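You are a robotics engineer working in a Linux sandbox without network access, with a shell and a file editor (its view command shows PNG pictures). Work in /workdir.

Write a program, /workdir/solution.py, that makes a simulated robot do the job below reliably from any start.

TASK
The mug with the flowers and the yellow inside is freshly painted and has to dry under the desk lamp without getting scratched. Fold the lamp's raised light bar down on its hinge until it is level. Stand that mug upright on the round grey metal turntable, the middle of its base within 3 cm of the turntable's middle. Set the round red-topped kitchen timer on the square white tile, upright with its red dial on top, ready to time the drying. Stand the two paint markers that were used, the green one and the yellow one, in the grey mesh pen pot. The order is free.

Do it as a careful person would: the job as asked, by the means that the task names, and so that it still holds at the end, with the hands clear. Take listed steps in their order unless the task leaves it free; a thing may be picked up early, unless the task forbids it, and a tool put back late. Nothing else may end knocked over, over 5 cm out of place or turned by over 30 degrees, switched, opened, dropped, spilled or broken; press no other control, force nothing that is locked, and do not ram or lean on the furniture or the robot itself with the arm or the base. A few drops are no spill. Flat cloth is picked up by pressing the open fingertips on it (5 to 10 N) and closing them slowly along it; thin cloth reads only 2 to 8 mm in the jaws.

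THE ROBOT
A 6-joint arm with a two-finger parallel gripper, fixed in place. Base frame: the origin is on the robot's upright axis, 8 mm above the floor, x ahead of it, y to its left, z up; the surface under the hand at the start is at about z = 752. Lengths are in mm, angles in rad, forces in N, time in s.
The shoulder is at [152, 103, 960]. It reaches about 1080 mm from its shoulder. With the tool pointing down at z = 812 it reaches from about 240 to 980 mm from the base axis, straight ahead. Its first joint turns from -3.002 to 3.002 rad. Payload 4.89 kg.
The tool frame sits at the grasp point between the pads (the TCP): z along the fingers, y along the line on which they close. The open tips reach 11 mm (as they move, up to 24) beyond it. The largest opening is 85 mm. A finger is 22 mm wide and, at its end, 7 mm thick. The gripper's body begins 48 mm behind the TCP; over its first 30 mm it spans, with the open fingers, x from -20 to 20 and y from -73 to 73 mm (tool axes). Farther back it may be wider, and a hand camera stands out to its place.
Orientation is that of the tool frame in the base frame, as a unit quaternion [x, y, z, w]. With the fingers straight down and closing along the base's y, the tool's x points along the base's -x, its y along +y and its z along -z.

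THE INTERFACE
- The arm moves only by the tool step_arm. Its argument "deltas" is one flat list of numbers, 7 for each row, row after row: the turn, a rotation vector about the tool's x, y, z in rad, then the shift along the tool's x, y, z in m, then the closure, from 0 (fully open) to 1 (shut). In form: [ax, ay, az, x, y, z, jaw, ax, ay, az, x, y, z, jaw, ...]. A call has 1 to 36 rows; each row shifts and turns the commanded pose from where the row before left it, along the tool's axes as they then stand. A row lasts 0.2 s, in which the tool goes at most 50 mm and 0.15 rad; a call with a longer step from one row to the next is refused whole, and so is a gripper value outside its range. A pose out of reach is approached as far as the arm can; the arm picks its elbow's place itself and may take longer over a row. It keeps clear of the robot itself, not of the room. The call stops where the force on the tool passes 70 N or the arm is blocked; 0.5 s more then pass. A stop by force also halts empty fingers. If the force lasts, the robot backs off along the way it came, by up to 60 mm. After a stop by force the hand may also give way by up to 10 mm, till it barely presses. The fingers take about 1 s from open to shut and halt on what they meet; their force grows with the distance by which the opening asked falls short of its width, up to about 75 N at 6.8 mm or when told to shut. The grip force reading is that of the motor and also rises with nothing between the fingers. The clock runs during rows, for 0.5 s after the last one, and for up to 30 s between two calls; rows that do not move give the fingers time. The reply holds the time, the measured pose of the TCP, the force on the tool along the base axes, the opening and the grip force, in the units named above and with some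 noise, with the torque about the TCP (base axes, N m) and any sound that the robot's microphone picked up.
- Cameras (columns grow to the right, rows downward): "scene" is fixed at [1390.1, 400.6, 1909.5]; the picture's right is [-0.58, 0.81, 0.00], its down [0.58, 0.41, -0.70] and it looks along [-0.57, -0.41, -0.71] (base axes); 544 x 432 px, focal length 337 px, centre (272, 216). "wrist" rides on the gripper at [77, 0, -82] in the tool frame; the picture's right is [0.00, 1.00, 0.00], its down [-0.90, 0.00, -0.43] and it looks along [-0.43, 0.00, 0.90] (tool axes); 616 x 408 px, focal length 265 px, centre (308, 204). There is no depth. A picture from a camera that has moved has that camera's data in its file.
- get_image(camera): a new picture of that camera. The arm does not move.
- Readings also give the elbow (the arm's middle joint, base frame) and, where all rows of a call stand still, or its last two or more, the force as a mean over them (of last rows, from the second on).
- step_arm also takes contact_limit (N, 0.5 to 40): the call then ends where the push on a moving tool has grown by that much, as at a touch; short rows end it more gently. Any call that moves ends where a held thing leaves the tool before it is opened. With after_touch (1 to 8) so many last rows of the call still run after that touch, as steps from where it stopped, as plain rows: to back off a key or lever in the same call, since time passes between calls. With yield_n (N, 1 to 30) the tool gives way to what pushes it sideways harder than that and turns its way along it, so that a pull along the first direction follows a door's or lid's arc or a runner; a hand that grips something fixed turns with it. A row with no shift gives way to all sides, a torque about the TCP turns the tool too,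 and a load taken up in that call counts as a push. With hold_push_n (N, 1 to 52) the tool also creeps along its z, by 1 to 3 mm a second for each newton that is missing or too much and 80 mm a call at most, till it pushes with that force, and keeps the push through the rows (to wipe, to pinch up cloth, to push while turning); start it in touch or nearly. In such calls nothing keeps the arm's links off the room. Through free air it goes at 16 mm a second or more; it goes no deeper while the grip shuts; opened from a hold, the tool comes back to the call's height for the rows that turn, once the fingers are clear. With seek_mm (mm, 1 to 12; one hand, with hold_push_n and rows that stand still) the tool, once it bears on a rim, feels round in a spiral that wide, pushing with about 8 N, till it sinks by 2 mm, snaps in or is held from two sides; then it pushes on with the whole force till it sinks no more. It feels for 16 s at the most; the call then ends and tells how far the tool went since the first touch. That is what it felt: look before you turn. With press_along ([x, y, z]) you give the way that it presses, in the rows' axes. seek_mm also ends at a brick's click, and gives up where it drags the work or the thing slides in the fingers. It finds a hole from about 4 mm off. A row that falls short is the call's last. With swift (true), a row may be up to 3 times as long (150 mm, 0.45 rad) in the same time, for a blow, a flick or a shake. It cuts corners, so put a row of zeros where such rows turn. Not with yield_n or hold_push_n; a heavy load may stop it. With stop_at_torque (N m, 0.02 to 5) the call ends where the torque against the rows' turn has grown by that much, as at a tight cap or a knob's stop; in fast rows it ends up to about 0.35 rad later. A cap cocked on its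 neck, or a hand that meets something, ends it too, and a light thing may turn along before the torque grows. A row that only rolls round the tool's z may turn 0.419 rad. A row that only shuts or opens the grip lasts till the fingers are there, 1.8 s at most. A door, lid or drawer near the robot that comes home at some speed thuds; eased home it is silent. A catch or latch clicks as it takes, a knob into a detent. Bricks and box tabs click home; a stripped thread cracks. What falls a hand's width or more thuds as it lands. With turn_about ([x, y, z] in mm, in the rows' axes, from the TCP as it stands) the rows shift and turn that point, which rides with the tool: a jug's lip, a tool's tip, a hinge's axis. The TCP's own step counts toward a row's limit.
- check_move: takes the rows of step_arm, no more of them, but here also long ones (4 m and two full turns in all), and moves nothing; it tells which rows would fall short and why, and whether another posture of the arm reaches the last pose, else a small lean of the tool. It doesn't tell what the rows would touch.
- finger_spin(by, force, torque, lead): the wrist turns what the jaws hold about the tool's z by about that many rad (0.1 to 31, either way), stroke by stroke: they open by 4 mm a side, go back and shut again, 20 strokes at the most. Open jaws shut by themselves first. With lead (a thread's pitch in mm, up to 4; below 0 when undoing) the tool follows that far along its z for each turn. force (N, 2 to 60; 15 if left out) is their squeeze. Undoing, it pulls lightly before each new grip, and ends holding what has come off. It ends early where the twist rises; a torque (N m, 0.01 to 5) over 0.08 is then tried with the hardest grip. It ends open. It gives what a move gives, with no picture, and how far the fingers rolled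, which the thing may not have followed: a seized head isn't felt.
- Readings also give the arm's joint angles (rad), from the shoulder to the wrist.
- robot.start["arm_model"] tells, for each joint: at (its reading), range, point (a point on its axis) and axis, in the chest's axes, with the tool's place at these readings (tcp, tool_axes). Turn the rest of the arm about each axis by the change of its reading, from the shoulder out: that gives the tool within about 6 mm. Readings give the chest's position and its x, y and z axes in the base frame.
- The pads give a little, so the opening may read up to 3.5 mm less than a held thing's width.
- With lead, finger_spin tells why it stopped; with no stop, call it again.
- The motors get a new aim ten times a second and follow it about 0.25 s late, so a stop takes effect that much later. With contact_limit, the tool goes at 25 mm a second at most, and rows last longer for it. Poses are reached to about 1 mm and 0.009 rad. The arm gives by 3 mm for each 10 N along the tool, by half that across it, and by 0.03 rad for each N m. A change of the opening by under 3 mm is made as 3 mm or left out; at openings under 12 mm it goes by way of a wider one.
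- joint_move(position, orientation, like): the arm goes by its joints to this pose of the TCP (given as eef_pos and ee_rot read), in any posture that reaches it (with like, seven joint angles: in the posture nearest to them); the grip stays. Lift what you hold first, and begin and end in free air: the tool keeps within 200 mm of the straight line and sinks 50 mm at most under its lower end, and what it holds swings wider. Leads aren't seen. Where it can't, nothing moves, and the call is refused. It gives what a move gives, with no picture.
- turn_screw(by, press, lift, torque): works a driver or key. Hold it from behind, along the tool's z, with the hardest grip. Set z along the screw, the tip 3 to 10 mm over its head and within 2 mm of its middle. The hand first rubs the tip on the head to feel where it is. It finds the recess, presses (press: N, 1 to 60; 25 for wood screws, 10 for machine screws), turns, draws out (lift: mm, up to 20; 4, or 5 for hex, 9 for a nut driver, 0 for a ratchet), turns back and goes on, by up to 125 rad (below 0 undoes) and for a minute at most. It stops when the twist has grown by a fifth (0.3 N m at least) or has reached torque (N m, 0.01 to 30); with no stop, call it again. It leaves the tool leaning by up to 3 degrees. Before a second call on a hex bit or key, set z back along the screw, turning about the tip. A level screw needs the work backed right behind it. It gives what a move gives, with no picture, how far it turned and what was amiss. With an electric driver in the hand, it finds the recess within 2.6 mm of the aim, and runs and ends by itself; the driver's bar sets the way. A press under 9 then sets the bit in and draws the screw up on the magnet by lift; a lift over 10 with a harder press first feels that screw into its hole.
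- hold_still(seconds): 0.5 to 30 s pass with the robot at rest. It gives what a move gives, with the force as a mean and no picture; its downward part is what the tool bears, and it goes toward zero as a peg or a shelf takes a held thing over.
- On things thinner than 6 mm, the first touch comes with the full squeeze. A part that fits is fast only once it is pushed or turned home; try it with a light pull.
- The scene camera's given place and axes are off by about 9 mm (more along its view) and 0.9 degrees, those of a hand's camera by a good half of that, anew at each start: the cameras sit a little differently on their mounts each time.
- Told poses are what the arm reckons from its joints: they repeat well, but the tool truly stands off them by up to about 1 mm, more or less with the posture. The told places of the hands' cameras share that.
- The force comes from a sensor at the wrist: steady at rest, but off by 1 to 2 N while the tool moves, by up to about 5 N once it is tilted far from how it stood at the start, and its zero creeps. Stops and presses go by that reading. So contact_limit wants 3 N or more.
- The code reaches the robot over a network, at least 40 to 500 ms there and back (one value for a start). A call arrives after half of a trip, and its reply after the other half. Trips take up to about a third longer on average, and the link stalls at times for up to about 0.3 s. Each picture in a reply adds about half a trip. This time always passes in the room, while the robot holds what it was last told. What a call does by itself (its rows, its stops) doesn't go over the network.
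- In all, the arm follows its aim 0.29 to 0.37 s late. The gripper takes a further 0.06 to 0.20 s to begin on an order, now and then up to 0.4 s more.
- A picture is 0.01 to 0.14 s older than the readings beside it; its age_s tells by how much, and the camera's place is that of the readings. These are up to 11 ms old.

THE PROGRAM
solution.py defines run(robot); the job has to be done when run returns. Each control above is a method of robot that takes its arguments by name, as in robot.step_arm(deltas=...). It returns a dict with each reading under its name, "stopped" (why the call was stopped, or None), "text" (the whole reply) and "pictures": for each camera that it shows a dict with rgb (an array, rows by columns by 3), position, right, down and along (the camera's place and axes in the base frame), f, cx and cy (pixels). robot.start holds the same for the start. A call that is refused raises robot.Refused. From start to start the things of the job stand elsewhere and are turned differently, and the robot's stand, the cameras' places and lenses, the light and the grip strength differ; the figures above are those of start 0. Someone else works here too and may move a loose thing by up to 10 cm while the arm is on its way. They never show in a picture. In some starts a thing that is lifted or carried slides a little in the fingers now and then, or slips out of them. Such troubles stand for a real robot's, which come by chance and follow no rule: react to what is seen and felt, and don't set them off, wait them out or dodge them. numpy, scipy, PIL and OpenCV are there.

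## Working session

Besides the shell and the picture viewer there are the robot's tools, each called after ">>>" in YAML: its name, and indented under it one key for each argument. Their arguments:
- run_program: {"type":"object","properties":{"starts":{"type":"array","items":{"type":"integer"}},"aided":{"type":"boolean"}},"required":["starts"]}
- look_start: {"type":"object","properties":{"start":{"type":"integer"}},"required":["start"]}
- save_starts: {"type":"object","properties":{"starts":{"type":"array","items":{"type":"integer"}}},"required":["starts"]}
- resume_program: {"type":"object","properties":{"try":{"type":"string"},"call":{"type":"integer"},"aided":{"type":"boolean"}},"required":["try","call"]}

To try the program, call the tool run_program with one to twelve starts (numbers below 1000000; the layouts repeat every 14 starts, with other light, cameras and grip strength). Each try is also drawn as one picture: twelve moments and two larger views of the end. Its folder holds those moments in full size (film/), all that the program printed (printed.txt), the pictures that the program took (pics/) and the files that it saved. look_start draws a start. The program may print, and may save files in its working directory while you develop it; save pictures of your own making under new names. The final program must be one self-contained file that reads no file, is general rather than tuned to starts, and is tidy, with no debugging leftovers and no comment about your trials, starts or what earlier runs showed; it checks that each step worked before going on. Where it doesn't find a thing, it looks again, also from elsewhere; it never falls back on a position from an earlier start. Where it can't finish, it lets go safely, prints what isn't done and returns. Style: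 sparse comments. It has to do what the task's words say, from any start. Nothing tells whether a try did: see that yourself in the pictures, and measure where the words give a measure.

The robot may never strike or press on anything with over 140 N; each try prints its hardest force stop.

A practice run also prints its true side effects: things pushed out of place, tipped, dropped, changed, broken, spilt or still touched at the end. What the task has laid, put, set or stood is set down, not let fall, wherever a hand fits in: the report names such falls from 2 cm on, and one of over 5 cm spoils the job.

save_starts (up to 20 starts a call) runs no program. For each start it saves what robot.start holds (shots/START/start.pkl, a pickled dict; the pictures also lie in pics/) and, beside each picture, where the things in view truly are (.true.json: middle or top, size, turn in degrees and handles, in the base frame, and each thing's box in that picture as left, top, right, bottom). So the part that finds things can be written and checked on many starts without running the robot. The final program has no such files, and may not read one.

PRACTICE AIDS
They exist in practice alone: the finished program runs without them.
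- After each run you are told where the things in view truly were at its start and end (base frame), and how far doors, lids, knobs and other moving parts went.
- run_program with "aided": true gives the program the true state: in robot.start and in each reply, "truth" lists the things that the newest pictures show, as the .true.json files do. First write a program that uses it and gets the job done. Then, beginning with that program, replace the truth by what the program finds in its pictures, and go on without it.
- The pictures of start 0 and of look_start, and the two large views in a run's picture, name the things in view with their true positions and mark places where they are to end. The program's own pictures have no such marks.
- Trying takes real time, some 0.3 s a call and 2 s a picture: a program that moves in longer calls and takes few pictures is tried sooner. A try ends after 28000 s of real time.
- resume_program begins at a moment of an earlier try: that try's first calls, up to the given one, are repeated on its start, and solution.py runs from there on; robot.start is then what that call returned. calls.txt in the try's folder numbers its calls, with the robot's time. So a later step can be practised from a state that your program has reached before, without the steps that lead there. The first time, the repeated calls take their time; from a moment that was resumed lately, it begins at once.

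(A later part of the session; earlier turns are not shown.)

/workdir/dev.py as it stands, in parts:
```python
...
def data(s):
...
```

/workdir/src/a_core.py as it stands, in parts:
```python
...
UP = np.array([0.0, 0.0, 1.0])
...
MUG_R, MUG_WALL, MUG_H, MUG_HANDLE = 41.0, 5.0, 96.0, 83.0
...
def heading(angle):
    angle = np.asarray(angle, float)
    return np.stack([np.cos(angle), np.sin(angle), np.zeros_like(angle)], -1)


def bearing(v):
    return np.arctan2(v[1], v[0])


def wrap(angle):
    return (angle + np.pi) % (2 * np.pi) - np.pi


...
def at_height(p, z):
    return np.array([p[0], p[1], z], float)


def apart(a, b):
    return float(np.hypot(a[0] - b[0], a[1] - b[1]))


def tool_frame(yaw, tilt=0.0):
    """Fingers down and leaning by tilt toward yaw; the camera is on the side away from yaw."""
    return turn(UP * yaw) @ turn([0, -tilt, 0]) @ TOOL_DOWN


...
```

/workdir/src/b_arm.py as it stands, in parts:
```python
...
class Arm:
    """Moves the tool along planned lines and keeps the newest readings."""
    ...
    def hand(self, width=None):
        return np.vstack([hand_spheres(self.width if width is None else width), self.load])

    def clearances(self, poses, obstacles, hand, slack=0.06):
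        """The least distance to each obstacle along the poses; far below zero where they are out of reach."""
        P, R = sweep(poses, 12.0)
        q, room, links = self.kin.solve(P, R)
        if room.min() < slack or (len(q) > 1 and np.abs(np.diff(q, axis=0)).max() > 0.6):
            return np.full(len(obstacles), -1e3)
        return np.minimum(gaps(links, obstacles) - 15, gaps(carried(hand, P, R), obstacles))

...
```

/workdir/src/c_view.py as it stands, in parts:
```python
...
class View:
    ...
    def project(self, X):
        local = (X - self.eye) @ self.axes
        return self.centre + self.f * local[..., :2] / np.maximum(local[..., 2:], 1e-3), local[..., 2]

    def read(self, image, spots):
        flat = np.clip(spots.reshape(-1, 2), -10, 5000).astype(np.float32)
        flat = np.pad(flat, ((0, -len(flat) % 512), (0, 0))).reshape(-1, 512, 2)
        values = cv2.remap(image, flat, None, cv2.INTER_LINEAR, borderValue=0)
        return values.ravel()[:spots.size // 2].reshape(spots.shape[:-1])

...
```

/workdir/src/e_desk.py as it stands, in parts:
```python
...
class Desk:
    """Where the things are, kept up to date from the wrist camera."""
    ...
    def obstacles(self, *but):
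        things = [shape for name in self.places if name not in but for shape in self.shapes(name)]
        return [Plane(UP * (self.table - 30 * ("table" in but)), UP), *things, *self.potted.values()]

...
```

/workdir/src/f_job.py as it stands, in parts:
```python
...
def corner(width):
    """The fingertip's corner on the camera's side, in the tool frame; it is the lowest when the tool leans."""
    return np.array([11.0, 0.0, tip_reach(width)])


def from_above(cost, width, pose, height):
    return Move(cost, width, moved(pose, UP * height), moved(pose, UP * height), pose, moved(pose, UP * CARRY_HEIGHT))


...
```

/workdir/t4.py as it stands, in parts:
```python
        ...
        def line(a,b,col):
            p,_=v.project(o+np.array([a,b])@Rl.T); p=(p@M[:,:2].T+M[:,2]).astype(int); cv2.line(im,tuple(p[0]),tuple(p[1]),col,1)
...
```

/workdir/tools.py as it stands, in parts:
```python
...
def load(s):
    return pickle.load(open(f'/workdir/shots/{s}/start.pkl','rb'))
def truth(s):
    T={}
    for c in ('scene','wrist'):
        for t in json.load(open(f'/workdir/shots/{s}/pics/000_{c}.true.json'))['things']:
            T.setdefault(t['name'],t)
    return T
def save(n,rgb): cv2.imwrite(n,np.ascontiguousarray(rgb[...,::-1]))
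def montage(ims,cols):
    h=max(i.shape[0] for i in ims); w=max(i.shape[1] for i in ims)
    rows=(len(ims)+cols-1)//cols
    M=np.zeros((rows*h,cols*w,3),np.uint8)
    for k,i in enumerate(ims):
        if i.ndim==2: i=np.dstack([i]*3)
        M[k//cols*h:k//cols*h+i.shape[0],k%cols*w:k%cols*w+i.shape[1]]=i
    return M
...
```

View /workdir/start0/pics/000_scene.png

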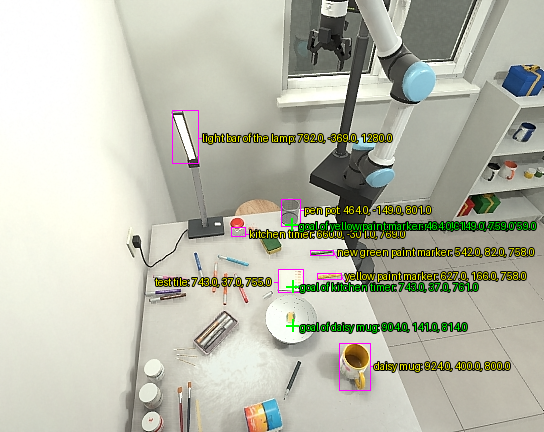

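```bash
cd /workdir && cat t8.py; cat runs/015_start0/printed.txt | head -120; ls runs/015_start0; python3 -c "
import pickle
p=pickle.load(open('data/probe.pkl','rb'));print(type(p),len(p));print(p[0] if isinstance(p,list) else list(p)[:3])"
```

```text
from dev import *
class FakeRobot:
    def __init__(s,n): s.start=load(n)
arm=Arm(FakeRobot(0)); zt=752.
place=np.array([542,82,zt,-0.785]); pot=np.array([464,-149,zt,0.])
body = beads([PEN_TOP + PEN_R, 0, PEN_R], [PEN_FOOT - PEN_R, 0, PEN_R], PEN_R)
for along,tilt in itertools.product((-6,-20,-27,-48,-60),(0.5,0.62,0.72)):
    R=tool_frame(place[3],tilt); p=place[:3]+heading(place[3])*along-R@corner(34)+UP*2.2
    load_=np.c_[(body[:, :3] @ turn(UP * place[3]).T + place[:3] - p) @ R, body[:, 3]]
    al=heading(place[3]); end=(place[:3]+UP*PEN_R+al*PEN_FOOT-p)@R; down=al@R
    O=[Drum(pot[:3]+UP*POT_H,POT_R,3)]
    out=[]
    for m in pot_moves(end,down,pot):
        out.append([arm.clearances([m.ready,m.above,m.pose],O,hand_spheres(m.width))[0],arm.clearances([m.ready,m.above,m.pose],O,load_)[0],arm.clearances([m.pose,m.leave],O,hand_spheres(m.width))[0]])
    out=np.array(out); print(along,tilt,out.max(0).round(1),(out.min(1)>-100).sum(), np.round(m.pose[1]@down,2))
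table 749.41 [751.62 747.21] True
table 751.55 [751.55 746.85 751.35 752.59 752.56] True
survey turntable [904.29 140.98 751.55   0.  ] 1.03
survey pot [ 463.81 -148.13  751.55   -0.  ] 1.09
survey tile [742.69  37.5  751.55   0.56] 1.09
survey timer [ 660.62 -301.91  751.55    0.  ] 1.06
survey mug [909.7  385.79 751.55   0.87] 1.0
survey green marker [541.48  82.42 751.55  -0.79] 1.12
survey yellow marker [627.39 166.46 751.55  -0.79] 1.05
survey lamp [ 732.73 -426.89  751.55    0.77] 1.05
survey sponge [ 639.51 -131.82  751.55    1.04] 1.0
  review lamp [-0.1   0.63  0.    0.  ] 0.91 0.92
lamp [ 733.32 -427.03  751.43] [44.5  59.92]
  review timer [-0.26  1.63 -0.   -0.  ] 0.97 1.0
  move timer 0.0 85.0 [ 660.37 -300.28  781.8 ] [-24.45   0.     0.  ] 33.85
  review timer [ 0.41 -0.64 -0.    0.  ] 1.08 0.96
  gripped timer 61.7 56.4 86.3
  review tile [ 0.28  0.11 -0.    0.  ] 1.12 1.0
  move tile 0.0 85.0 [742.97  37.47 788.2 ] [ 2.9  -0.4  -0.32] 27.95
  review tile [ 0.3  -0.15  0.    0.  ] 1.12 1.0
  put touch 0.2 61.7 [0.2, 0.3, 0.4]
  review timer [ 0.32  0.35 -0.2  -0.48] 1.07 1.0
  review tile None 0.56 0.93
  still_there tile 1.0 0.33
stands_on timer 0.56
  review mug [-0.53  0.33  0.   -0.09] 1.0 0.92
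  move mug 0.13 36.0 [890.58 420.66 856.05] [ 17.28   0.   -31.51] 11.14
  review mug [ 1.18 -0.5  -0.    0.09] 1.1 0.9
  gripped mug 6.7 75.0 133.5
  review turntable None 0.64 0.9
  still_there turntable 0.96 1.05
  move turntable 0.0 30.0 [890.16 178.33 918.3 ] [  8.96   0.31 -31.49] 90.0
  review turntable [ 1.08  0.19  0.   -0.  ] 0.74 0.97
  put touch 2.2 6.5 [-0.3, -1.9, -2.3]
  review mug [ 0.35  2.56 -2.12  0.05] 0.99 0.98
  review turntable None 0.39 1.0
  still_there turntable 0.98 0.78
stands_on mug 3.09
  review green marker [ 0.7 -0.1 -0.   0. ] 1.15 1.0
  move green marker 0.0 34.0 [524.98  99.79 776.8 ] [-45.45  -0.   -35.52] 31.18
  review green marker [ 0.4  -1.13 -0.   -0.  ] 1.15 1.0
  touch 0.3
  gripped green marker 12.7 74.8 182.9
  review pot [-0.83 -0.03  0.   -0.  ] 1.14 0.69
Trouble: there is no room for the hand.
  review green marker [ 0.68  0.45 -0.3  -0.01] 1.16 1.0
  move green marker 0.0 34.0 [526.61 100.18 776.8 ] [-45.93   0.   -35.52] 31.18
  review green marker [ 0.35 -1.14 -0.   -0.  ] 1.14 1.0
  touch 0.4
  gripped green marker 12.7 75.0 228.0
  review pot [0.81 0.55 0.   0.  ] 1.16 0.6
Trouble: there is no room for the hand.
  review green marker [ 0.09 -0.14 -0.4  -0.  ] 1.16 1.0
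  move green marker 0.0 34.0 [526.75  99.38 776.8 ] [-46.09   0.   -35.52] 31.18
  review green marker [ 0.76 -1.06 -0.   -0.  ] 1.13 1.0
  touch 0.3
  gripped green marker 12.7 74.9 273.4
  review pot [-0.86 -0.62 -0.   -0.  ] 1.15 0.74
Trouble: there is no room for the hand.
  review green marker [ 0.68  0.1  -0.3   0.  ] 1.16 1.0
  move green marker 0.0 34.0 [526.89  99.14 776.8 ] [-45.95  -0.   -35.52] 31.18
  review green marker [ 0.1  -0.83 -0.   -0.  ] 1.14 1.0
  touch 0.3
  gripped green marker 12.7 75.1 318.7
  review pot [ 0.14  0.36  0.   -0.  ] 1.15 0.69
Trouble: there is no room for the hand.
  review green marker [ 0.87  0.44 -0.3  -0.  ] 1.16 1.0
  move green marker 0.0 34.0 [528.84  99.27 776.8 ] [-46.21  -0.   -35.52] 31.18
  review green marker [ 0.68 -1.04 -0.   -0.  ] 1.13 1.0
  touch 0.5
  gripped green marker 12.7 74.8 363.6
  review pot [ 0.55  0.12 -0.    0.  ] 1.15 0.69
Trouble: there is no room for the hand.
  MOVED green marker [ 19.08 -19.75  -0.5    3.14] 0.9 0.94
  review yellow marker [ 0.32 -0.24 -0.    0.  ] 1.12 1.0
  move yellow marker 0.0 34.0 [610.52 183.69 776.8 ] [-45.45  -0.   -35.52] 31.18
  MOVED green marker [-19.09  18.81  -0.    -3.14] 1.08 0.73
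  review yellow marker [ 0.07 -0.58 -0.   -0.  ] 1.09 1.0
  move yellow marker 0.0 34.0 [610.62 183.15 776.8 ] [-45.58   0.   -35.52] 31.18
  review yellow marker [ 0.1  -0.02  0.    0.  ] 1.08 0.97
  touch 0.2
  gripped yellow marker 12.7 74.6 413.6
  review pot [-0.72 -0.29  0.   -0.  ] 1.17 0.8
Trouble: there is no room for the hand.
  MOVED green marker [ 18.83 -18.68   0.     3.14] 0.9 0.94
  review yellow marker [-0.15  0.91 -0.2   0.  ] 1.12 1.0
  move yellow marker 0.0 34.0 [609.85 184.03 776.8 ] [-45.48   0.   -35.52] 31.18
  MOVED green marker [-18.9   18.83  -0.    -3.15] 1.05 0.73
  review yellow marker [ 0.34 -0.71 -0.   -0.  ] 1.08 1.0
  move yellow marker 0.0 34.0 [610.19 183.33 776.8 ] [-45.49  -0.   -35.52] 31.18
  review yellow marker [ 0.11 -0.09  0.    0.  ] 1.07 0.97
  touch 0.4
  gripped yellow marker 12.7 75.2 465.4
  review pot [ 2.62  0.52 -0.    0.  ] 1.13 0.69
Trouble: there is no room for the hand.
  MOVED green marker [ 19.1  -19.11   0.     3.15] 0.9 0.91
  review yellow marker [ 0.11  0.44 -0.4  -0.01] 1.12 1.0
  move yellow marker 0.0 34.0 [611.39 184.75 776.8 ] [-46.11   0.   -35.52] 31.18
  MOVED green marker [-19.03  18.48  -0.    -3.14] 1.08 0.76
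  review yellow marker [ 0.59 -0.58 -0.   -0.  ] 1.08 0.97
  move yellow marker 0.0 34.0 [612.03 184.22 776.8 ] [-46.25  -0.   -35.52] 31.18
  review yellow marker [-0.14  0.08  0.   -0.  ] 1.08 1.0
  touch 0.4
  gripped yellow marker 12.5 74.4 516.9
  review pot [-2.63 -0.65  0.   -0.  ] 1.12 0.74
Trouble: there is no room for the hand.
  MOVED green marker [ 25.36 -24.84   0.     3.14] 0.89 0.76
  review yellow marker [-1.19 -0.7  -0.4  -0.01] 1.11 1.0
  move yellow marker 0.0 34.0 [612.05 183.03 776.8 ] [-46.61  -0.   -35.52] 31.18
  MOVED green marker [-25.36  25.17  -0.    -3.14] 1.08 0.7
  review yellow marker [ 0.22 -0.89 -0.    0.  ] 1.09 1.0
  move yellow marker 0.0 34.0 [612.26 182.13 776.8 ] [-46.58   0.   -35.52] 31.18
  review yellow marker [-0.07  0.07 -0.    0.  ] 1.08 1.0
  touch 0.3
  gripped yellow marker 12.7 74.8 568.3
Trouble: the arm was stopped (stopped in row 9: the held thing left the tool; the commanded pose is now the measured one).
  MOVED green marker [ 24.95 -24.93   0.     3.15] 0.91 0.76
  review yellow marker [-19.06  23.25  -0.3    0.01] 1.12 1.0
  move yellow marker 0.0 34.0 [592.   205.09 776.8 ] [-45.96   0.   -35.52] 31.18
  MOVED green marker [-24.9   25.    -0.    -3.14] 1.06 0.81
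calls.txt
film
film.png
pics
printed.txt
solution.py
<class 'list'> 500
(array([590.33689627,  94.31325425, 939.13672622]), array([[-0.77128032, -0.26718915,  0.57769943],
       [-0.21385253,  0.9636441 ,  0.16017845],
       [-0.59949459,  0.        , -0.80037881]]), array([-0.20556515,  0.09854509,  2.36527644,  3.05117932,  1.29249131,
       -0.39137718]), np.float64(0.4970635613621508), 'every row is in reach', np.float64(925.3545976440095))
```

```bash
cd /workdir && ls runs/015_start0/film runs/019_start0/film; ls runs/*/pics | grep -c wrist; python3 - <<'E'
from tools import *
ims=[]
for s in range(0,16):
    im=cv2.imread(f'shots/{s}/pics/000_scene.png')[...,::-1]
    for t in json.load(open(f'shots/{s}/pics/000_scene.true.json'))['things']:
        if t['name']=='daisy mug':
            l,tp,r,b=[int(x) for x in t['box']]; cx,cy=(l+r)//2,(tp+b)//2
            c=np.pad(im,((40,40),(40,40),(0,0)))[cy+40-30:cy+40+30,cx+40-30:cx+40+30]
            ims.append(cv2.resize(c,None,fx=5,fy=5,interpolation=cv2.INTER_CUBIC))
save('tmp/a.png',montage(ims,4))
E
```

```text
runs/015_start0/film:
00_0s.png
01_71s.png
02_110s.png
03_145s.png
04_215s.png
05_302s.png
06_426s.png
07_593s.png
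08_825s.png
09_967s.png
10_1130s.png
11_1294s.png

runs/019_start0/film:
00_0s.png
01_24s.png
02_54s.png
03_80s.png
04_105s.png
05_133s.png
06_176s.png
07_218s.png
08_272s.png
09_338s.png
10_441s.png
11_536s.png
848
```

View /workdir/tmp/a.png

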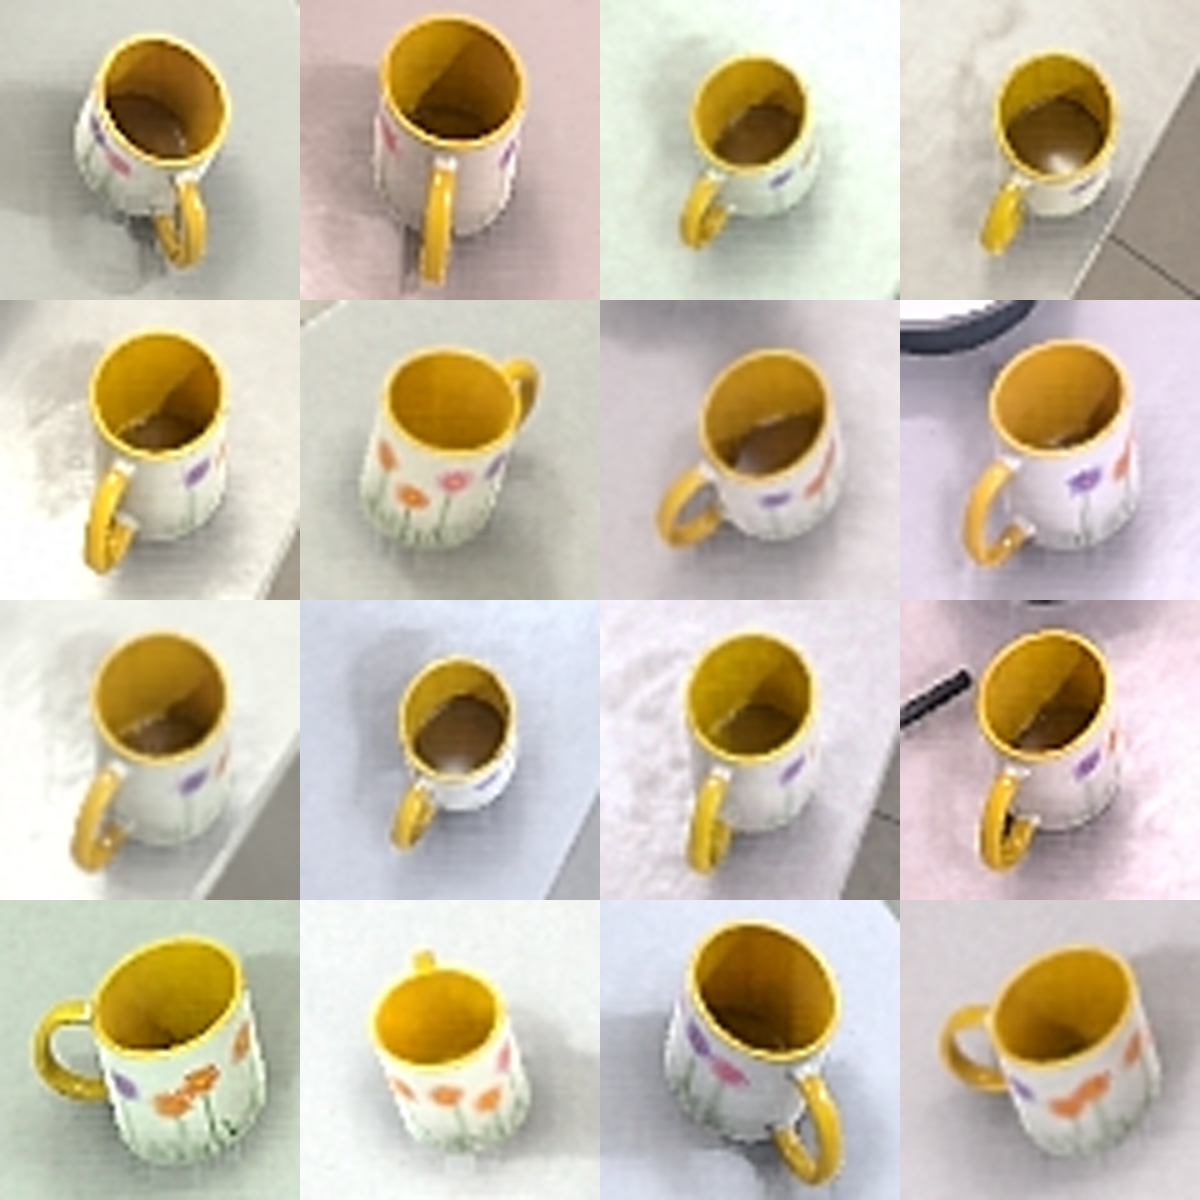

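```bash
cd /workdir && cat > t9.py <<'E'
from dev import *
class FakeRobot:
    def __init__(s,n): s.start=load(n)
def tr(s):
    T=truth(s); t={}
    c=lambda n: np.array(T[n].get('centre',T[n].get('top')),float)
    zt=T['test tile']['foot_top_z'][0]
    h=np.radians(T['daisy mug']['yaw']+180)
    t['mug']=np.r_[at_height(c('daisy mug')-21*heading(h),zt),wrap(h)]
    t['turntable']=np.r_[at_height(c('middle of the banding wheel'),zt),0]
    t['timer']=np.r_[at_height(c('kitchen timer'),zt),0]
    t['pot']=np.r_[at_height(c('pen pot'),zt),0]
    t['tile']=np.r_[at_height(c('test tile'),zt),np.radians(T['test tile']['yaw'])]
    for k,n in (('green marker','new green paint marker'),('yellow marker','yellow paint marker')): t[k]=np.r_[at_height(c(n),zt),np.radians(T[n]['yaw']+90)]
    L=T['light bar of the lamp']; t['lamp']=np.r_[at_height(L['pivot'],zt),bearing(c('middle of the banding wheel')-np.array(L['pivot']))-np.radians(28.5)]
    return zt,t
if __name__=='__main__':
  for s in range(14):
    zt,t=tr(s); arm=Arm(FakeRobot(s)); d=Desk(FakeRobot(s),arm); d.table=zt; d.places=t
    place=t['mug']; print(s,'r',round(np.hypot(*place[:2])),'handle-rad',round(np.degrees(wrap(place[3]-bearing(place)))),'to wheel',round(apart(place,t['turntable'])))
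    for side in (1,-1):
      for off in (0.6,0.75):
        row=[]
        out=place[3]+side*off; yaw=out-side*np.pi/2
        for tilt in (0.4,0.55,0.7):
          for depth in (30,38,45):
            R=tool_frame(yaw,tilt)
            pinch = place[:3] + heading(out) * (MUG_R - MUG_WALL / 2) + UP * (MUG_H - depth)
            pinch += heading(yaw) * (depth*0.55 * np.sin(tilt) - 11 * np.cos(tilt))
            m=from_above(0,32.,(pinch - R @ corner(MUG_WALL), R),70)
            row.append(arm.clearances([m.ready,m.pose,m.leave],d.obstacles('table'),arm.hand(m.width)).min())
        print('   side',side,'off',off,'swing',round(wrap(yaw-bearing(place)),2),np.round(row,0))
E
OMP_NUM_THREADS=1 python3 t9.py; sed -n 1,60p src/x_exp10.py
```

```text
0 r 987 handle-rad 22 to wheel 244
   side 1 off 0.6 swing -0.59 [ 7.  3.  2.  3.  0. -2. -2. -5. -7.]
   side 1 off 0.75 swing -0.44 [ 7.  3.  2.  3.  0. -2. -2. -5. -7.]
   side -1 off 0.6 swing 1.36 [-1000. -1000. -1000. -1000. -1000. -1000. -1000. -1000. -1000.]
   side -1 off 0.75 swing 1.21 [-1000. -1000. -1000. -1000. -1000. -1000. -1000. -1000. -1000.]
1 r 956 handle-rad 16 to wheel 266
   side 1 off 0.6 swing -0.69 [ 7.  3.  2.  3.  0. -2. -2. -5. -7.]
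   side 1 off 0.75 swing -0.54 [ 7.  3.  2.  3.  0. -2. -2. -5. -7.]
   side -1 off 0.6 swing 1.25 [-1000. -1000. -1000. -1000. -1000. -1000. -1000. -1000. -1000.]
   side -1 off 0.75 swing 1.1 [-1000. -1000. -1000.     3.     0.    -2.    -2.    -5.    -7.]
2 r 1036 handle-rad 20 to wheel 287
   side 1 off 0.6 swing -0.63 [-1000. -1000. -1000. -1000. -1000. -1000. -1000. -1000. -1000.]
   side 1 off 0.75 swing -0.48 [-1000. -1000. -1000. -1000. -1000. -1000.    -2.    -5.    -7.]
   side -1 off 0.6 swing 1.31 [-1000. -1000. -1000. -1000. -1000. -1000. -1000. -1000. -1000.]
   side -1 off 0.75 swing 1.16 [-1000. -1000. -1000. -1000. -1000. -1000. -1000. -1000. -1000.]
3 r 793 handle-rad 18 to wheel 263
   side 1 off 0.6 swing -0.66 [ 7.  3.  2.  3.  0. -2. -2. -5. -7.]
   side 1 off 0.75 swing -0.51 [ 7.  3.  2.  3.  0. -2. -2. -5. -7.]
   side -1 off 0.6 swing 1.29 [ 7.  3.  2.  3.  0. -2. -2. -5. -7.]
   side -1 off 0.75 swing 1.14 [ 7.  3.  2.  3.  0. -2. -2. -5. -7.]
4 r 838 handle-rad 17 to wheel 243
   side 1 off 0.6 swing -0.68 [ 7.  3.  2.  3.  0. -2. -2. -5. -7.]
   side 1 off 0.75 swing -0.53 [ 7.  3.  2.  3.  0. -2. -2. -5. -7.]
   side -1 off 0.6 swing 1.27 [ 7.  3.  2.  3.  0. -2. -2. -5. -7.]
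   side -1 off 0.75 swing 1.12 [ 7.  3.  2.  3.  0. -2. -2. -5. -7.]
5 r 989 handle-rad 17 to wheel 265
   side 1 off 0.6 swing -0.67 [-1000. -1000. -1000.     3.     0.    -2.    -2.    -5.    -7.]
   side 1 off 0.75 swing -0.52 [ 7.  3.  2.  3.  0. -2. -2. -5. -7.]
   side -1 off 0.6 swing 1.27 [-1000. -1000. -1000. -1000. -1000. -1000. -1000. -1000. -1000.]
   side -1 off 0.75 swing 1.12 [-1000. -1000. -1000. -1000. -1000. -1000. -1000. -1000. -1000.]
6 r 878 handle-rad 22 to wheel 213
   side 1 off 0.6 swing -0.59 [ 7.  3.  2.  3.  0. -2. -2. -5. -7.]
   side 1 off 0.75 swing -0.44 [ 7.  3.  2.  3.  0. -2. -2. -5. -7.]
   side -1 off 0.6 swing 1.35 [ 7.  3.  2.  3.  0. -2. -2. -5. -7.]
   side -1 off 0.75 swing 1.2 [ 7.  3.  2.  3.  0. -2. -2. -5. -7.]
7 r 849 handle-rad 23 to wheel 202
   side 1 off 0.6 swing -0.57 [ 7.  3.  2.  3.  0. -2. -2. -5. -7.]
   side 1 off 0.75 swing -0.42 [ 7.  3.  2.  3.  0. -2. -2. -5. -7.]
   side -1 off 0.6 swing 1.37 [ 7.  3.  2.  3.  0. -2. -2. -5. -7.]
   side -1 off 0.75 swing 1.22 [ 7.  3.  2.  3.  0. -2. -2. -5. -7.]
8 r 830 handle-rad 18 to wheel 268
   side 1 off 0.6 swing -0.66 [ 7.  3.  2.  3.  0. -2. -2. -5. -7.]
   side 1 off 0.75 swing -0.51 [ 7.  3.  2.  3.  0. -2. -2. -5. -7.]
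   side -1 off 0.6 swing 1.28 [ 7.  3.  2.  3.  0. -2. -2. -5. -7.]
   side -1 off 0.75 swing 1.13 [ 7.  3.  2.  3.  0. -2. -2. -5. -7.]
9 r 966 handle-rad 16 to wheel 292
   side 1 off 0.6 swing -0.69 [ 7.  3.  2.  3.  0. -2. -2. -5. -7.]
   side 1 off 0.75 swing -0.54 [ 7.  3.  2.  3.  0. -2. -2. -5. -7.]
   side -1 off 0.6 swing 1.25 [-1000. -1000. -1000. -1000. -1000. -1000. -1000. -1000. -1000.]
   side -1 off 0.75 swing 1.1 [-1000. -1000. -1000. -1000. -1000. -1000.    -2.    -5.    -7.]
10 r 976 handle-rad 14 to wheel 308
   side 1 off 0.6 swing -0.73 [-1000. -1000. -1000.     3.     0.    -2.    -2.    -5.    -7.]
   side 1 off 0.75 swing -0.58 [ 7.  3.  2.  3.  0. -2. -2. -5. -7.]
   side -1 off 0.6 swing 1.21 [-1000. -1000. -1000. -1000. -1000. -1000. -1000. -1000. -1000.]
   side -1 off 0.75 swing 1.06 [-1000. -1000. -1000. -1000. -1000. -1000.    -2.    -5.    -7.]
11 r 1008 handle-rad 24 to wheel 189
   side 1 off 0.6 swing -0.56 [-1000. -1000. -1000.     3.     0.    -2.    -2.    -5.    -7.]
   side 1 off 0.75 swing -0.41 [ 7.  3.  2.  3.  0. -2. -2. -5. -7.]
   side -1 off 0.6 swing 1.38 [-1000. -1000. -1000. -1000. -1000. -1000. -1000. -1000. -1000.]
   side -1 off 0.75 swing 1.23 [-1000. -1000. -1000. -1000. -1000. -1000. -1000. -1000. -1000.]
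12 r 922 handle-rad 17 to wheel 253
   side 1 off 0.6 swing -0.67 [ 7.  3.  2.  3.  0. -2. -2. -5. -7.]
   side 1 off 0.75 swing -0.52 [ 7.  3.  2.  3.  0. -2. -2. -5. -7.]
   side -1 off 0.6 swing 1.27 [ 7.  3.  2.  3.  0. -2. -2. -5. -7.]
   side -1 off 0.75 swing 1.12 [ 7.  3.  2.  3.  0. -2. -2. -5. -7.]
13 r 953 handle-rad 23 to wheel 225
   side 1 off 0.6 swing -0.57 [ 7.  3.  2.  3.  0. -2. -2. -5. -7.]
   side 1 off 0.75 swing -0.42 [ 7.  3.  2.  3.  0. -2. -2. -5. -7.]
   side -1 off 0.6 swing 1.37 [-1000. -1000. -1000. -1000. -1000. -1000. -1000. -1000. -1000.]
   side -1 off 0.75 swing 1.22 [-1000. -1000. -1000. -1000. -1000. -1000.    -2.    -5.    -7.]

def run(robot):
    arm=Arm(robot); T={t['name']:t for t in robot.start['truth']}; zt=T['test tile']['foot_top_z'][0]
    def tr(n):
        for t in arm.reading.get('truth',[]): T[t['name']]=t
        return T[n]
    def place(n):
        t=tr(n); c=np.array(t['centre']); h=np.radians(t['yaw']+(180 if 'mug' in n else 90))
        return np.r_[at_height(c-21*heading(h)*('mug' in n),zt),h]
    O=[Plane(UP*(zt-30),UP)]
    for n,key,gr,N in (('daisy mug','mug',mug_grasps,25),):
        arm.go((at_height(arm.pose[0],zt+300),arm.pose[1]))
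        for k in range(N):
            pl=place(n)
            if abs(tr(n)['tilt']-90*('marker' in n))>10: print('TIPPED',tr(n)); break
            m=arm.choose([m for m in gr(pl)][12*0:],O,10)
            arm.grip(m.width)
            if k==0: arm.go((at_height(m.ready[0],zt+300),m.ready[1]))
            arm.go(m.ready); arm.go(moved(m.pose,-UP*14+m.pose[1][:,2]*[5,5,0]),speed=90); arm.grip(HOLDS[key][0])
            rel=lambda: (np.array(tr(n)['centre'])-arm.pose[0])@arm.pose[1]
            r0=rel(); out=[]; t0=arm.reading['t']; g=arm.pose; ev=False
            try:
                away=-heading(bearing(pl))*60
                for by in (UP*40,UP*40+away,UP*40):
                    arm.go(moved(g,by),speed=70); d=(arm.pose[1]@(rel()-r0))@turn(UP*bearing(pl)); out.append(f"{d.round().astype(int).tolist()} {tr(n)['tilt']} w{arm.width}"); ev|=np.linalg.norm(d)>4
                arm.lower(g,4.0)
            except Trouble as e:
                ev=True; out.append(f"SLIP t={arm.reading['t']-t0:.1f} h={arm.pose[0][2]-g[0][2]:.0f} {str(e)[20:45]} w{arm.width} f{arm.reading['grasp_force']} {arm.reading.get('sound','')}"); arm.send([STILL]*3); out.append(str(((place(n)-pl).round(2),tr(n)['tilt'])))
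            if ev or k==0: print(key,k,' | '.join(out))
            arm.grip(m.width); arm.shift(UP*55)
```

```bash
cd /workdir && cat runs/019_start0/printed.txt runs/019_start1/printed.txt | cut -c1-260; echo; cat runs/018_start0/printed.txt runs/018_start1/printed.txt | cut -c1-240; cat runs/017_start0/printed.txt | cut -c1-240
```

```text
mug 0 [0, -1, 0] 1 w8.9 | [0, 0, 0] 1 w8.9 | [0, 0, 0] 1 w8.9
mug 10 [-1, 0, 1] 1 w8.4 | SLIP t=4.0 h=40 (stopped in row 8: the he w0.0 f35.7  | (array([-39.37,  -6.33,   0.  ,   5.52]), 0)
mug 0 [0, 0, 0] 1 w8.3 | [0, 0, 0] 1 w8.3 | [0, -1, 0] 1 w8.3
mug 9 SLIP t=2.3 h=40 (stopped in row 6: the he w0.0 f43.6  | (array([ 3.79,  4.07,  0.  , -0.16]), 0)
mug 10 [4, -1, 0] 5 w7.5 | [4, 0, 0] 5 w7.5 | [4, -1, 0] 5 w7.5
mug 14 [2, 5, -35] 11 w3.9 | [3, 6, -35] 11 w3.9 | [1, 5, -38] 10 w2.3 | SLIP t=7.5 h=37 t of the fingers w0.0 f48.6  | (array([ 18.51, -29.51,   0.  ,   0.23]), 0)

mug 0 [0, 0, -1] 2 w6.7 | [0, -1, 0] 2 w6.7 | [0, -1, -1] 2 w6.7
mug 1 SLIP t=1.6 h=30 (stopped in row 6: the he w0.0 f51.1  | (array([-1.,  1.,  0.,  0.]), 0)
mug 3 SLIP t=1.9 h=30 (stopped in row 6: the he w0.0 f49.8  | (array([-8.2 , 23.92,  0.  , -0.17]), 0)
mug 7 SLIP t=1.9 h=30 (stopped in row 6: the he w0.0 f50.5  | (array([-10.36,  25.64,   0.  ,  -0.03]), 0)
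mug 8 [1, 0, 0] 1 w6.5 | [4, -1, 0] 4 w6.5 | [4, -1, 0] 4 w6.5
mug 12 [0, 0, 0] 1 w6.5 | SLIP t=4.0 h=30 (stopped in row 8: the he w0.0 f50.2  | (array([-37.  ,  -3.51,   0.  ,  -0.28]), 0)
mug 13 [0, 1, 0] 1 w6.7 | SLIP t=3.6 h=31 (stopped in row 6: the he w0.0 f60.1  | (array([-21.34,   8.17,   0.  ,  -0.1 ]), 0)
mug 16 SLIP t=1.6 h=30 (stopped in row 6: the he w0.0 f37.6  | (array([0.12, 2.91, 0.  , 0.05]), 0)
mug 19 SLIP t=1.5 h=30 (stopped in row 6: the he w0.0 f49.6  | (array([0.05, 1.64, 0.  , 0.02]), 0)
mug 0 [0, 1, 0] 0 w6.5 | SLIP t=4.0 h=31 (stopped in row 8: the he w0.0 f48.7  | (array([-42.61,   1.05,   0.  ,  -0.49]), 0)
mug 7 SLIP t=1.9 h=30 (stopped in row 6: the he w0.0 f37.8  | (array([-7.37, 17.04,  0.  ,  0.66]), 0)
mug 16 SLIP t=2.0 h=30 (stopped in row 6: the he w0.0 f48.9  | (array([-0.49,  1.47,  0.  ,  0.03]), 0)
mug 0 SLIP t=2.7 h=90 (stopped in row 10: the h  | {'centre': [893.0, 498.0, 784.0], 'tilt': 90}
TIPPED {'name': 'daisy mug', 'centre': [893.0, 498.0, 784.0], 'size': [124.0, 82.0, 96.0], 'yaw': -160.0, 'tilt': 90, 'foot_top_z': [720.0, 848.0]}
timer 0 [0, 0, 0] 0 w61.7 | [1, 1, 0] 0 w61.7 | [1, 0, 0] 0 w61.7 | [0, 0, 0] 0 w61.7
timer 1 [0, 0, 1] 0 w61.7 | [0, 0, 0] 0 w61.7 | [0, 0, 0] 0 w61.7 | [0, 0, 0] 0 w61.7
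timer 2 [0, 0, 0] 0 w61.7 | [0, 0, 0] 0 w61.7 | [1, 0, 0] 0 w61.7 | [0, -1, 0] 0 w61.7
timer 3 [0, -1, 1] 0 w61.7 | [0, 0, 0] 0 w61.7 | [0, 0, 0] 0 w61.7 | [0, 0, 1] 0 w61.7
timer 4 [0, 0, 1] 0 w61.7 | [0, 0, 0] 0 w61.7 | [1, 0, 0] 0 w61.7 | [0, 1, 0] 0 w61.7
timer 5 [0, 0, 0] 0 w61.7 | [0, 0, 0] 0 w61.7 | [1, -1, 0] 0 w61.7 | [1, 0, 0] 0 w61.7
timer 6 [0, 0, 0] 0 w61.2 | [0, 0, 0] 0 w61.2 | [-1, -1, 1] 0 w61.2 | [0, 0, 1] 0 w61.2
timer 7 [0, 0, 0] 0 w61.2 | [0, 0, 0] 0 w61.2 | [0, 0, 1] 0 w61.2 | [0, 0, 0] 0 w61.2
timer 8 [-1, 1, 1] 0 w61.2 | [-1, 1, 0] 0 w61.2 | [-1, 0, 0] 0 w61.2 | [-1, 0, 0] 0 w61.2
timer 9 [-1, 0, 0] 0 w61.2 | [-1, 0, 1] 0 w61.2 | [0, 0, -6] 0 w61.2 | [0, 0, -6] 0 w61.2
yellow marker 0 [0, 0, 1] 90 w12.7 | [-1, 0, 1] 90 w12.7 | [0, 0, 1] 90 w12.7 | [0, -1, 1] 90 w12.7
yellow marker 1 [-1, 0, 1] 90 w12.7 | [0, 0, 0] 90 w12.7 | [0, 0, 0] 90 w12.7 | [0, 1, 0] 90 w12.7
yellow marker 2 [0, 0, 0] 90 w12.7 | [0, 0, 0] 90 w12.7 | [0, 0, 1] 90 w12.7 | [0, 0, 1] 90 w12.7
yellow marker 3 [-1, 0, 0] 90 w12.7 | [-1, 1, 0] 90 w12.7 | [0, 0, 0] 90 w12.7 | [0, 0, 1] 90 w12.7
yellow marker 4 [0, 0, 1] 90 w12.7 | [0, 0, 1] 90 w12.7 | [0, 0, 0] 90 w12.7 | [0, -1, 1] 90 w12.7
yellow marker 5 [-1, 0, 0] 90 w12.7 | [0, 0, 1] 90 w12.7 | [0, 0, 0] 90 w12.7 | [0, 0, 1] 90 w12.7
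yellow marker 6 [0, 0, 0] 90 w12.7 | [1, 0, 1] 90 w12.7 | [1, 0, 0] 90 w12.7 | [0, 0, 0] 90 w12.7
yellow marker 7 [-1, 0, 0] 90 w12.7 | [-1, 0, 0] 90 w12.7 | [-1, 1, 0] 90 w12.7 | [0, 1, 0] 90 w12.7
yellow marker 8 [0, 0, 0] 90 w12.7 | [0, 0, 0] 90 w12.7 | [0, 0, 0] 90 w12.7 | [1, -1, 1] 90 w12.7
yellow marker 9 SLIP t=2.1 h=80 (stopped in row 8: the he  | {'centre': [615.0, 179.0, 758.0], 'tilt': 90}
```

```bash
cd /workdir && python3 -c "
import pickle,collections,re
p=pickle.load(open('data/probe.pkl','rb'))
c=collections.Counter(re.sub(r'[-\d.]+','N',x[4]) for x in p)
for k,v in c.most_common(12): print(v,k)
print([x[4] for x in p if 'every' not in x[4]][:3])
"; cat src/x_exp8.py | head -50; grep -n "Trouble" runs/015_start0/printed.txt | awk -F: '{print $3}' | sort | uniq -c; tail -30 runs/015_start0/printed.txt
```

```text
453 every row is in reach
18 would fall short: row N (row N: the arm would meet the robot's body; short by N mm and N rad; no clear posture reaches the last pose from here; it does with the tool turned by [N, N, N] rad about the base axes)
7 would fall short: row N, N, N (row N: joint N at its end (N is at the shoulder); short by N mm and N rad; another posture of the arm reaches the last pose)
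7 would fall short: row N (row N: the arm would meet the robot's body; short by N mm and N rad; another posture of the arm reaches the last pose)
3 would fall short: row N, N, N (row N: the arm would meet the robot's body; short by N mm and N rad; another posture of the arm reaches the last pose)
2 would fall short: row N, N (row N: joint N at its end (N is at the shoulder); short by N mm and N rad; another posture of the arm reaches the last pose)
2 would fall short: row N, N (row N: the arm would meet the robot's body; short by N mm and N rad; another posture of the arm reaches the last pose)
2 would fall short: row N, N, N, N (row N: joint N at its end (N is at the shoulder); short by N mm and N rad; no clear posture reaches the last pose from here; it does with the tool turned by [N, N, N] rad about the base axes)
1 would fall short: row N, N (row N: the arm would meet the robot's body; short by N mm and N rad; no clear posture reaches the last pose from here; it does with the tool turned by [N, N, N] rad about the base axes)
1 would fall short: row N, N, N (row N: joint N at its end (N is at the shoulder); short by N mm and N rad; no clear posture reaches the last pose from here; it does with the tool turned by [N, N, N] rad about the base axes)
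1 would fall short: row N, N, N, N (row N: the arm would meet the robot's body; short by N mm and N rad; another posture of the arm reaches the last pose)
1 would fall short: row N, N, N, N (row N: joint N at its end (N is at the shoulder); short by N mm and N rad; another posture of the arm reaches the last pose)
['would fall short: row 5, 6 (row 5: joint 6 at its end (1 is at the shoulder); short by 4.0 mm and 0.052 rad; another posture of the arm reaches the last pose)', 'would fall short: row 5, 6, 7 (row 5: joint 6 at its end (1 is at the shoulder); short by 8.0 mm and 0.052 rad; another posture of the arm reaches the last pose)', "would fall short: row 4 (row 4: the arm would meet the robot's body; short by 93.0 mm and 0.0 rad; another posture of the arm reaches the last pose)"]

def run(robot):
    arm=Arm(robot); T={t['name']:t for t in robot.start['truth']}; zt=T['test tile']['foot_top_z'][0]
    def tr(n):
        for t in arm.reading.get('truth',[]): T[t['name']]=t
        return T[n]
    def place(n):
        t=tr(n); c=np.array(t['centre']); h=np.radians(t['yaw']+(180 if 'mug' in n else 90))
        return np.r_[at_height(c-21*heading(h)*('mug' in n),zt),h]
    O=[Plane(UP*(zt-30),UP)]
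    for n,key,gr,N in (('daisy mug','mug',mug_grasps,12),('kitchen timer','timer',timer_grasps,10),('yellow paint marker','yellow marker',marker_grasps,10)):
        arm.go((at_height(arm.pose[0],zt+300),arm.pose[1]))
        for k in range(N):
            pl=place(n)
            if abs(tr(n)['tilt']-90*('marker' in n))>10: print('TIPPED',tr(n)); break
            m=arm.choose([m for m in gr(pl)][12*0:],O,10)
            if 'marker' in n: m=list(gr(pl))[12]
            arm.grip(m.width)
            if k==0: arm.go((at_height(m.ready[0],zt+300),m.ready[1]))
            arm.go(m.ready); arm.go(moved(m.pose,UP*2.5*('marker' in n)),speed=60); arm.grip(HOLDS[key][0])
            rel=lambda: (np.array(tr(n)['centre'])-arm.pose[0])@arm.pose[1]
            r0=rel(); out=[]; t0=arm.reading['t']; g=arm.pose
            try:
                away=-heading(bearing(pl))*80
                for by in (UP*90,UP*90+away,UP*90,UP*30):
                    arm.go(moved(g,by),speed=70); d=arm.pose[1]@(rel()-r0); out.append(f"{d.round().astype(int).tolist()} {tr(n)['tilt']} w{arm.width}")
                arm.lower(g,4.0)
            except Trouble as e:
                out.append(f"SLIP t={arm.reading['t']-t0:.1f} h={arm.pose[0][2]-g[0][2]:.0f} {str(e)[20:45]} {arm.reading.get('sound','')}"); arm.send([STILL]*3); out.append(str({a:tr(n)[a] for a in('centre','tilt')}))
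            print(key,k,' | '.join(out)); arm.grip(m.width); arm.shift(UP*60)
      3  the arm fell short of its aim.
      1  the arm was stopped (stopped in row 15
      1  the arm was stopped (stopped in row 9
     10  the lamp's bar is not where it was.
     15  there is no room for the hand.
Trouble: the arm fell short of its aim.
  review yellow marker [ 0.05  0.17 -0.    0.  ] 1.12 1.0
  move yellow marker 3.2 34.0 [463.4  -65.87 776.22] [-22.7    0.   -41.25] 9.97
Trouble: the arm fell short of its aim.
  review yellow marker [-0.06 -0.03 -0.   -0.  ] 1.13 1.0
  move yellow marker 3.2 34.0 [463.35 -65.88 776.22] [-22.72   0.   -41.25] 9.99
Trouble: the arm fell short of its aim.
  review lamp [-0.36  0.54  0.08 -0.  ] 0.91 0.94
lamp [ 733.21 -427.14  751.51] [44.62 59.84]
  bar 0.86 [-7.79  9.02  0.    0.    0.  ]
Trouble: the lamp's bar is not where it was.
  review lamp [-0.7   0.71  0.04 -0.  ] 0.89 0.9
lamp [ 732.95 -426.98  751.47] [44.5  59.86]
  bar 0.93 [-8.21  9.44  0.    0.    0.  ]
Trouble: the lamp's bar is not where it was.
  review lamp [-0.45  0.48  0.08 -0.  ] 0.91 0.94
lamp [ 733.19 -427.03  751.41] [44.43 59.82]
  bar 0.93 [-7.65  8.86  0.    0.    0.  ]
Trouble: the lamp's bar is not where it was.
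  review lamp [-0.72  0.66  0.14 -0.  ] 0.94 0.94
lamp [ 732.84 -426.91  751.54] [44.52 59.85]
  bar 0.86 [-8.53  9.95  0.    0.    0.  ]
Trouble: the lamp's bar is not where it was.
  review lamp [ 0.06  0.46  0.01 -0.  ] 0.92 0.92
lamp [ 733.23 -427.03  751.5 ] [44.5  59.85]
  bar 0.86 [-8.09  9.44  0.    0.    0.  ]
Trouble: the lamp's bar is not where it was.
  review lamp [-0.7   0.76  0.05  0.  ] 0.92 0.92
lamp [ 733.13 -426.92  751.5 ] [44.55 59.88]
Not done: the green marker in the pen pot, the yellow marker in the pen pot, the lamp's bar level.
```

```bash
cd /workdir && cat > t10.py <<'E'
from t9 import *
ims=[]
xs=np.arange(280,1180,2.0); ys=np.arange(-560,700,2.0)
for s in range(1,15):
    V,_=data(s); zt,t=tr(s)
    X=np.dstack([*np.meshgrid(xs,ys),np.full((len(ys),len(xs)),zt+5)])
    best=np.zeros(X.shape[:2]); im=np.zeros(X.shape[:2]+(3,),np.uint8)
    for v in V[0:8]:
        sp,d=v.project(X); seen=(v.read(v.free,sp)>0.99)&(d>20)
        w=seen/(30+np.linalg.norm((X-v.eye)[...,:2],axis=2))
        c=np.dstack([v.read(v.rgb[...,k].astype(np.float32),sp) for k in range(3)])
        im[w>best]=c[w>best]; best=np.maximum(best,w)
    px=lambda p:(int((p[0]-xs[0])/2),int((p[1]-ys[0])/2))
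    for a,b in (('timer','tile'),('mug','turntable'),('green marker','pot'),('yellow marker','pot')): cv2.line(im,px(t[a]),px(t[b]),(255,0,255),1)
    im=np.ascontiguousarray(im.transpose(1,0,2)[::-1,::-1]); cv2.putText(im,str(s),(5,25),0,0.9,(0,0,255),2); ims.append(im)
save('tmp/a.png',montage(ims[:9],3)); save('tmp/b.png',montage(ims[9:],3))
E
OMP_NUM_THREADS=1 python3 t10.py
```

```text
(no output)
```

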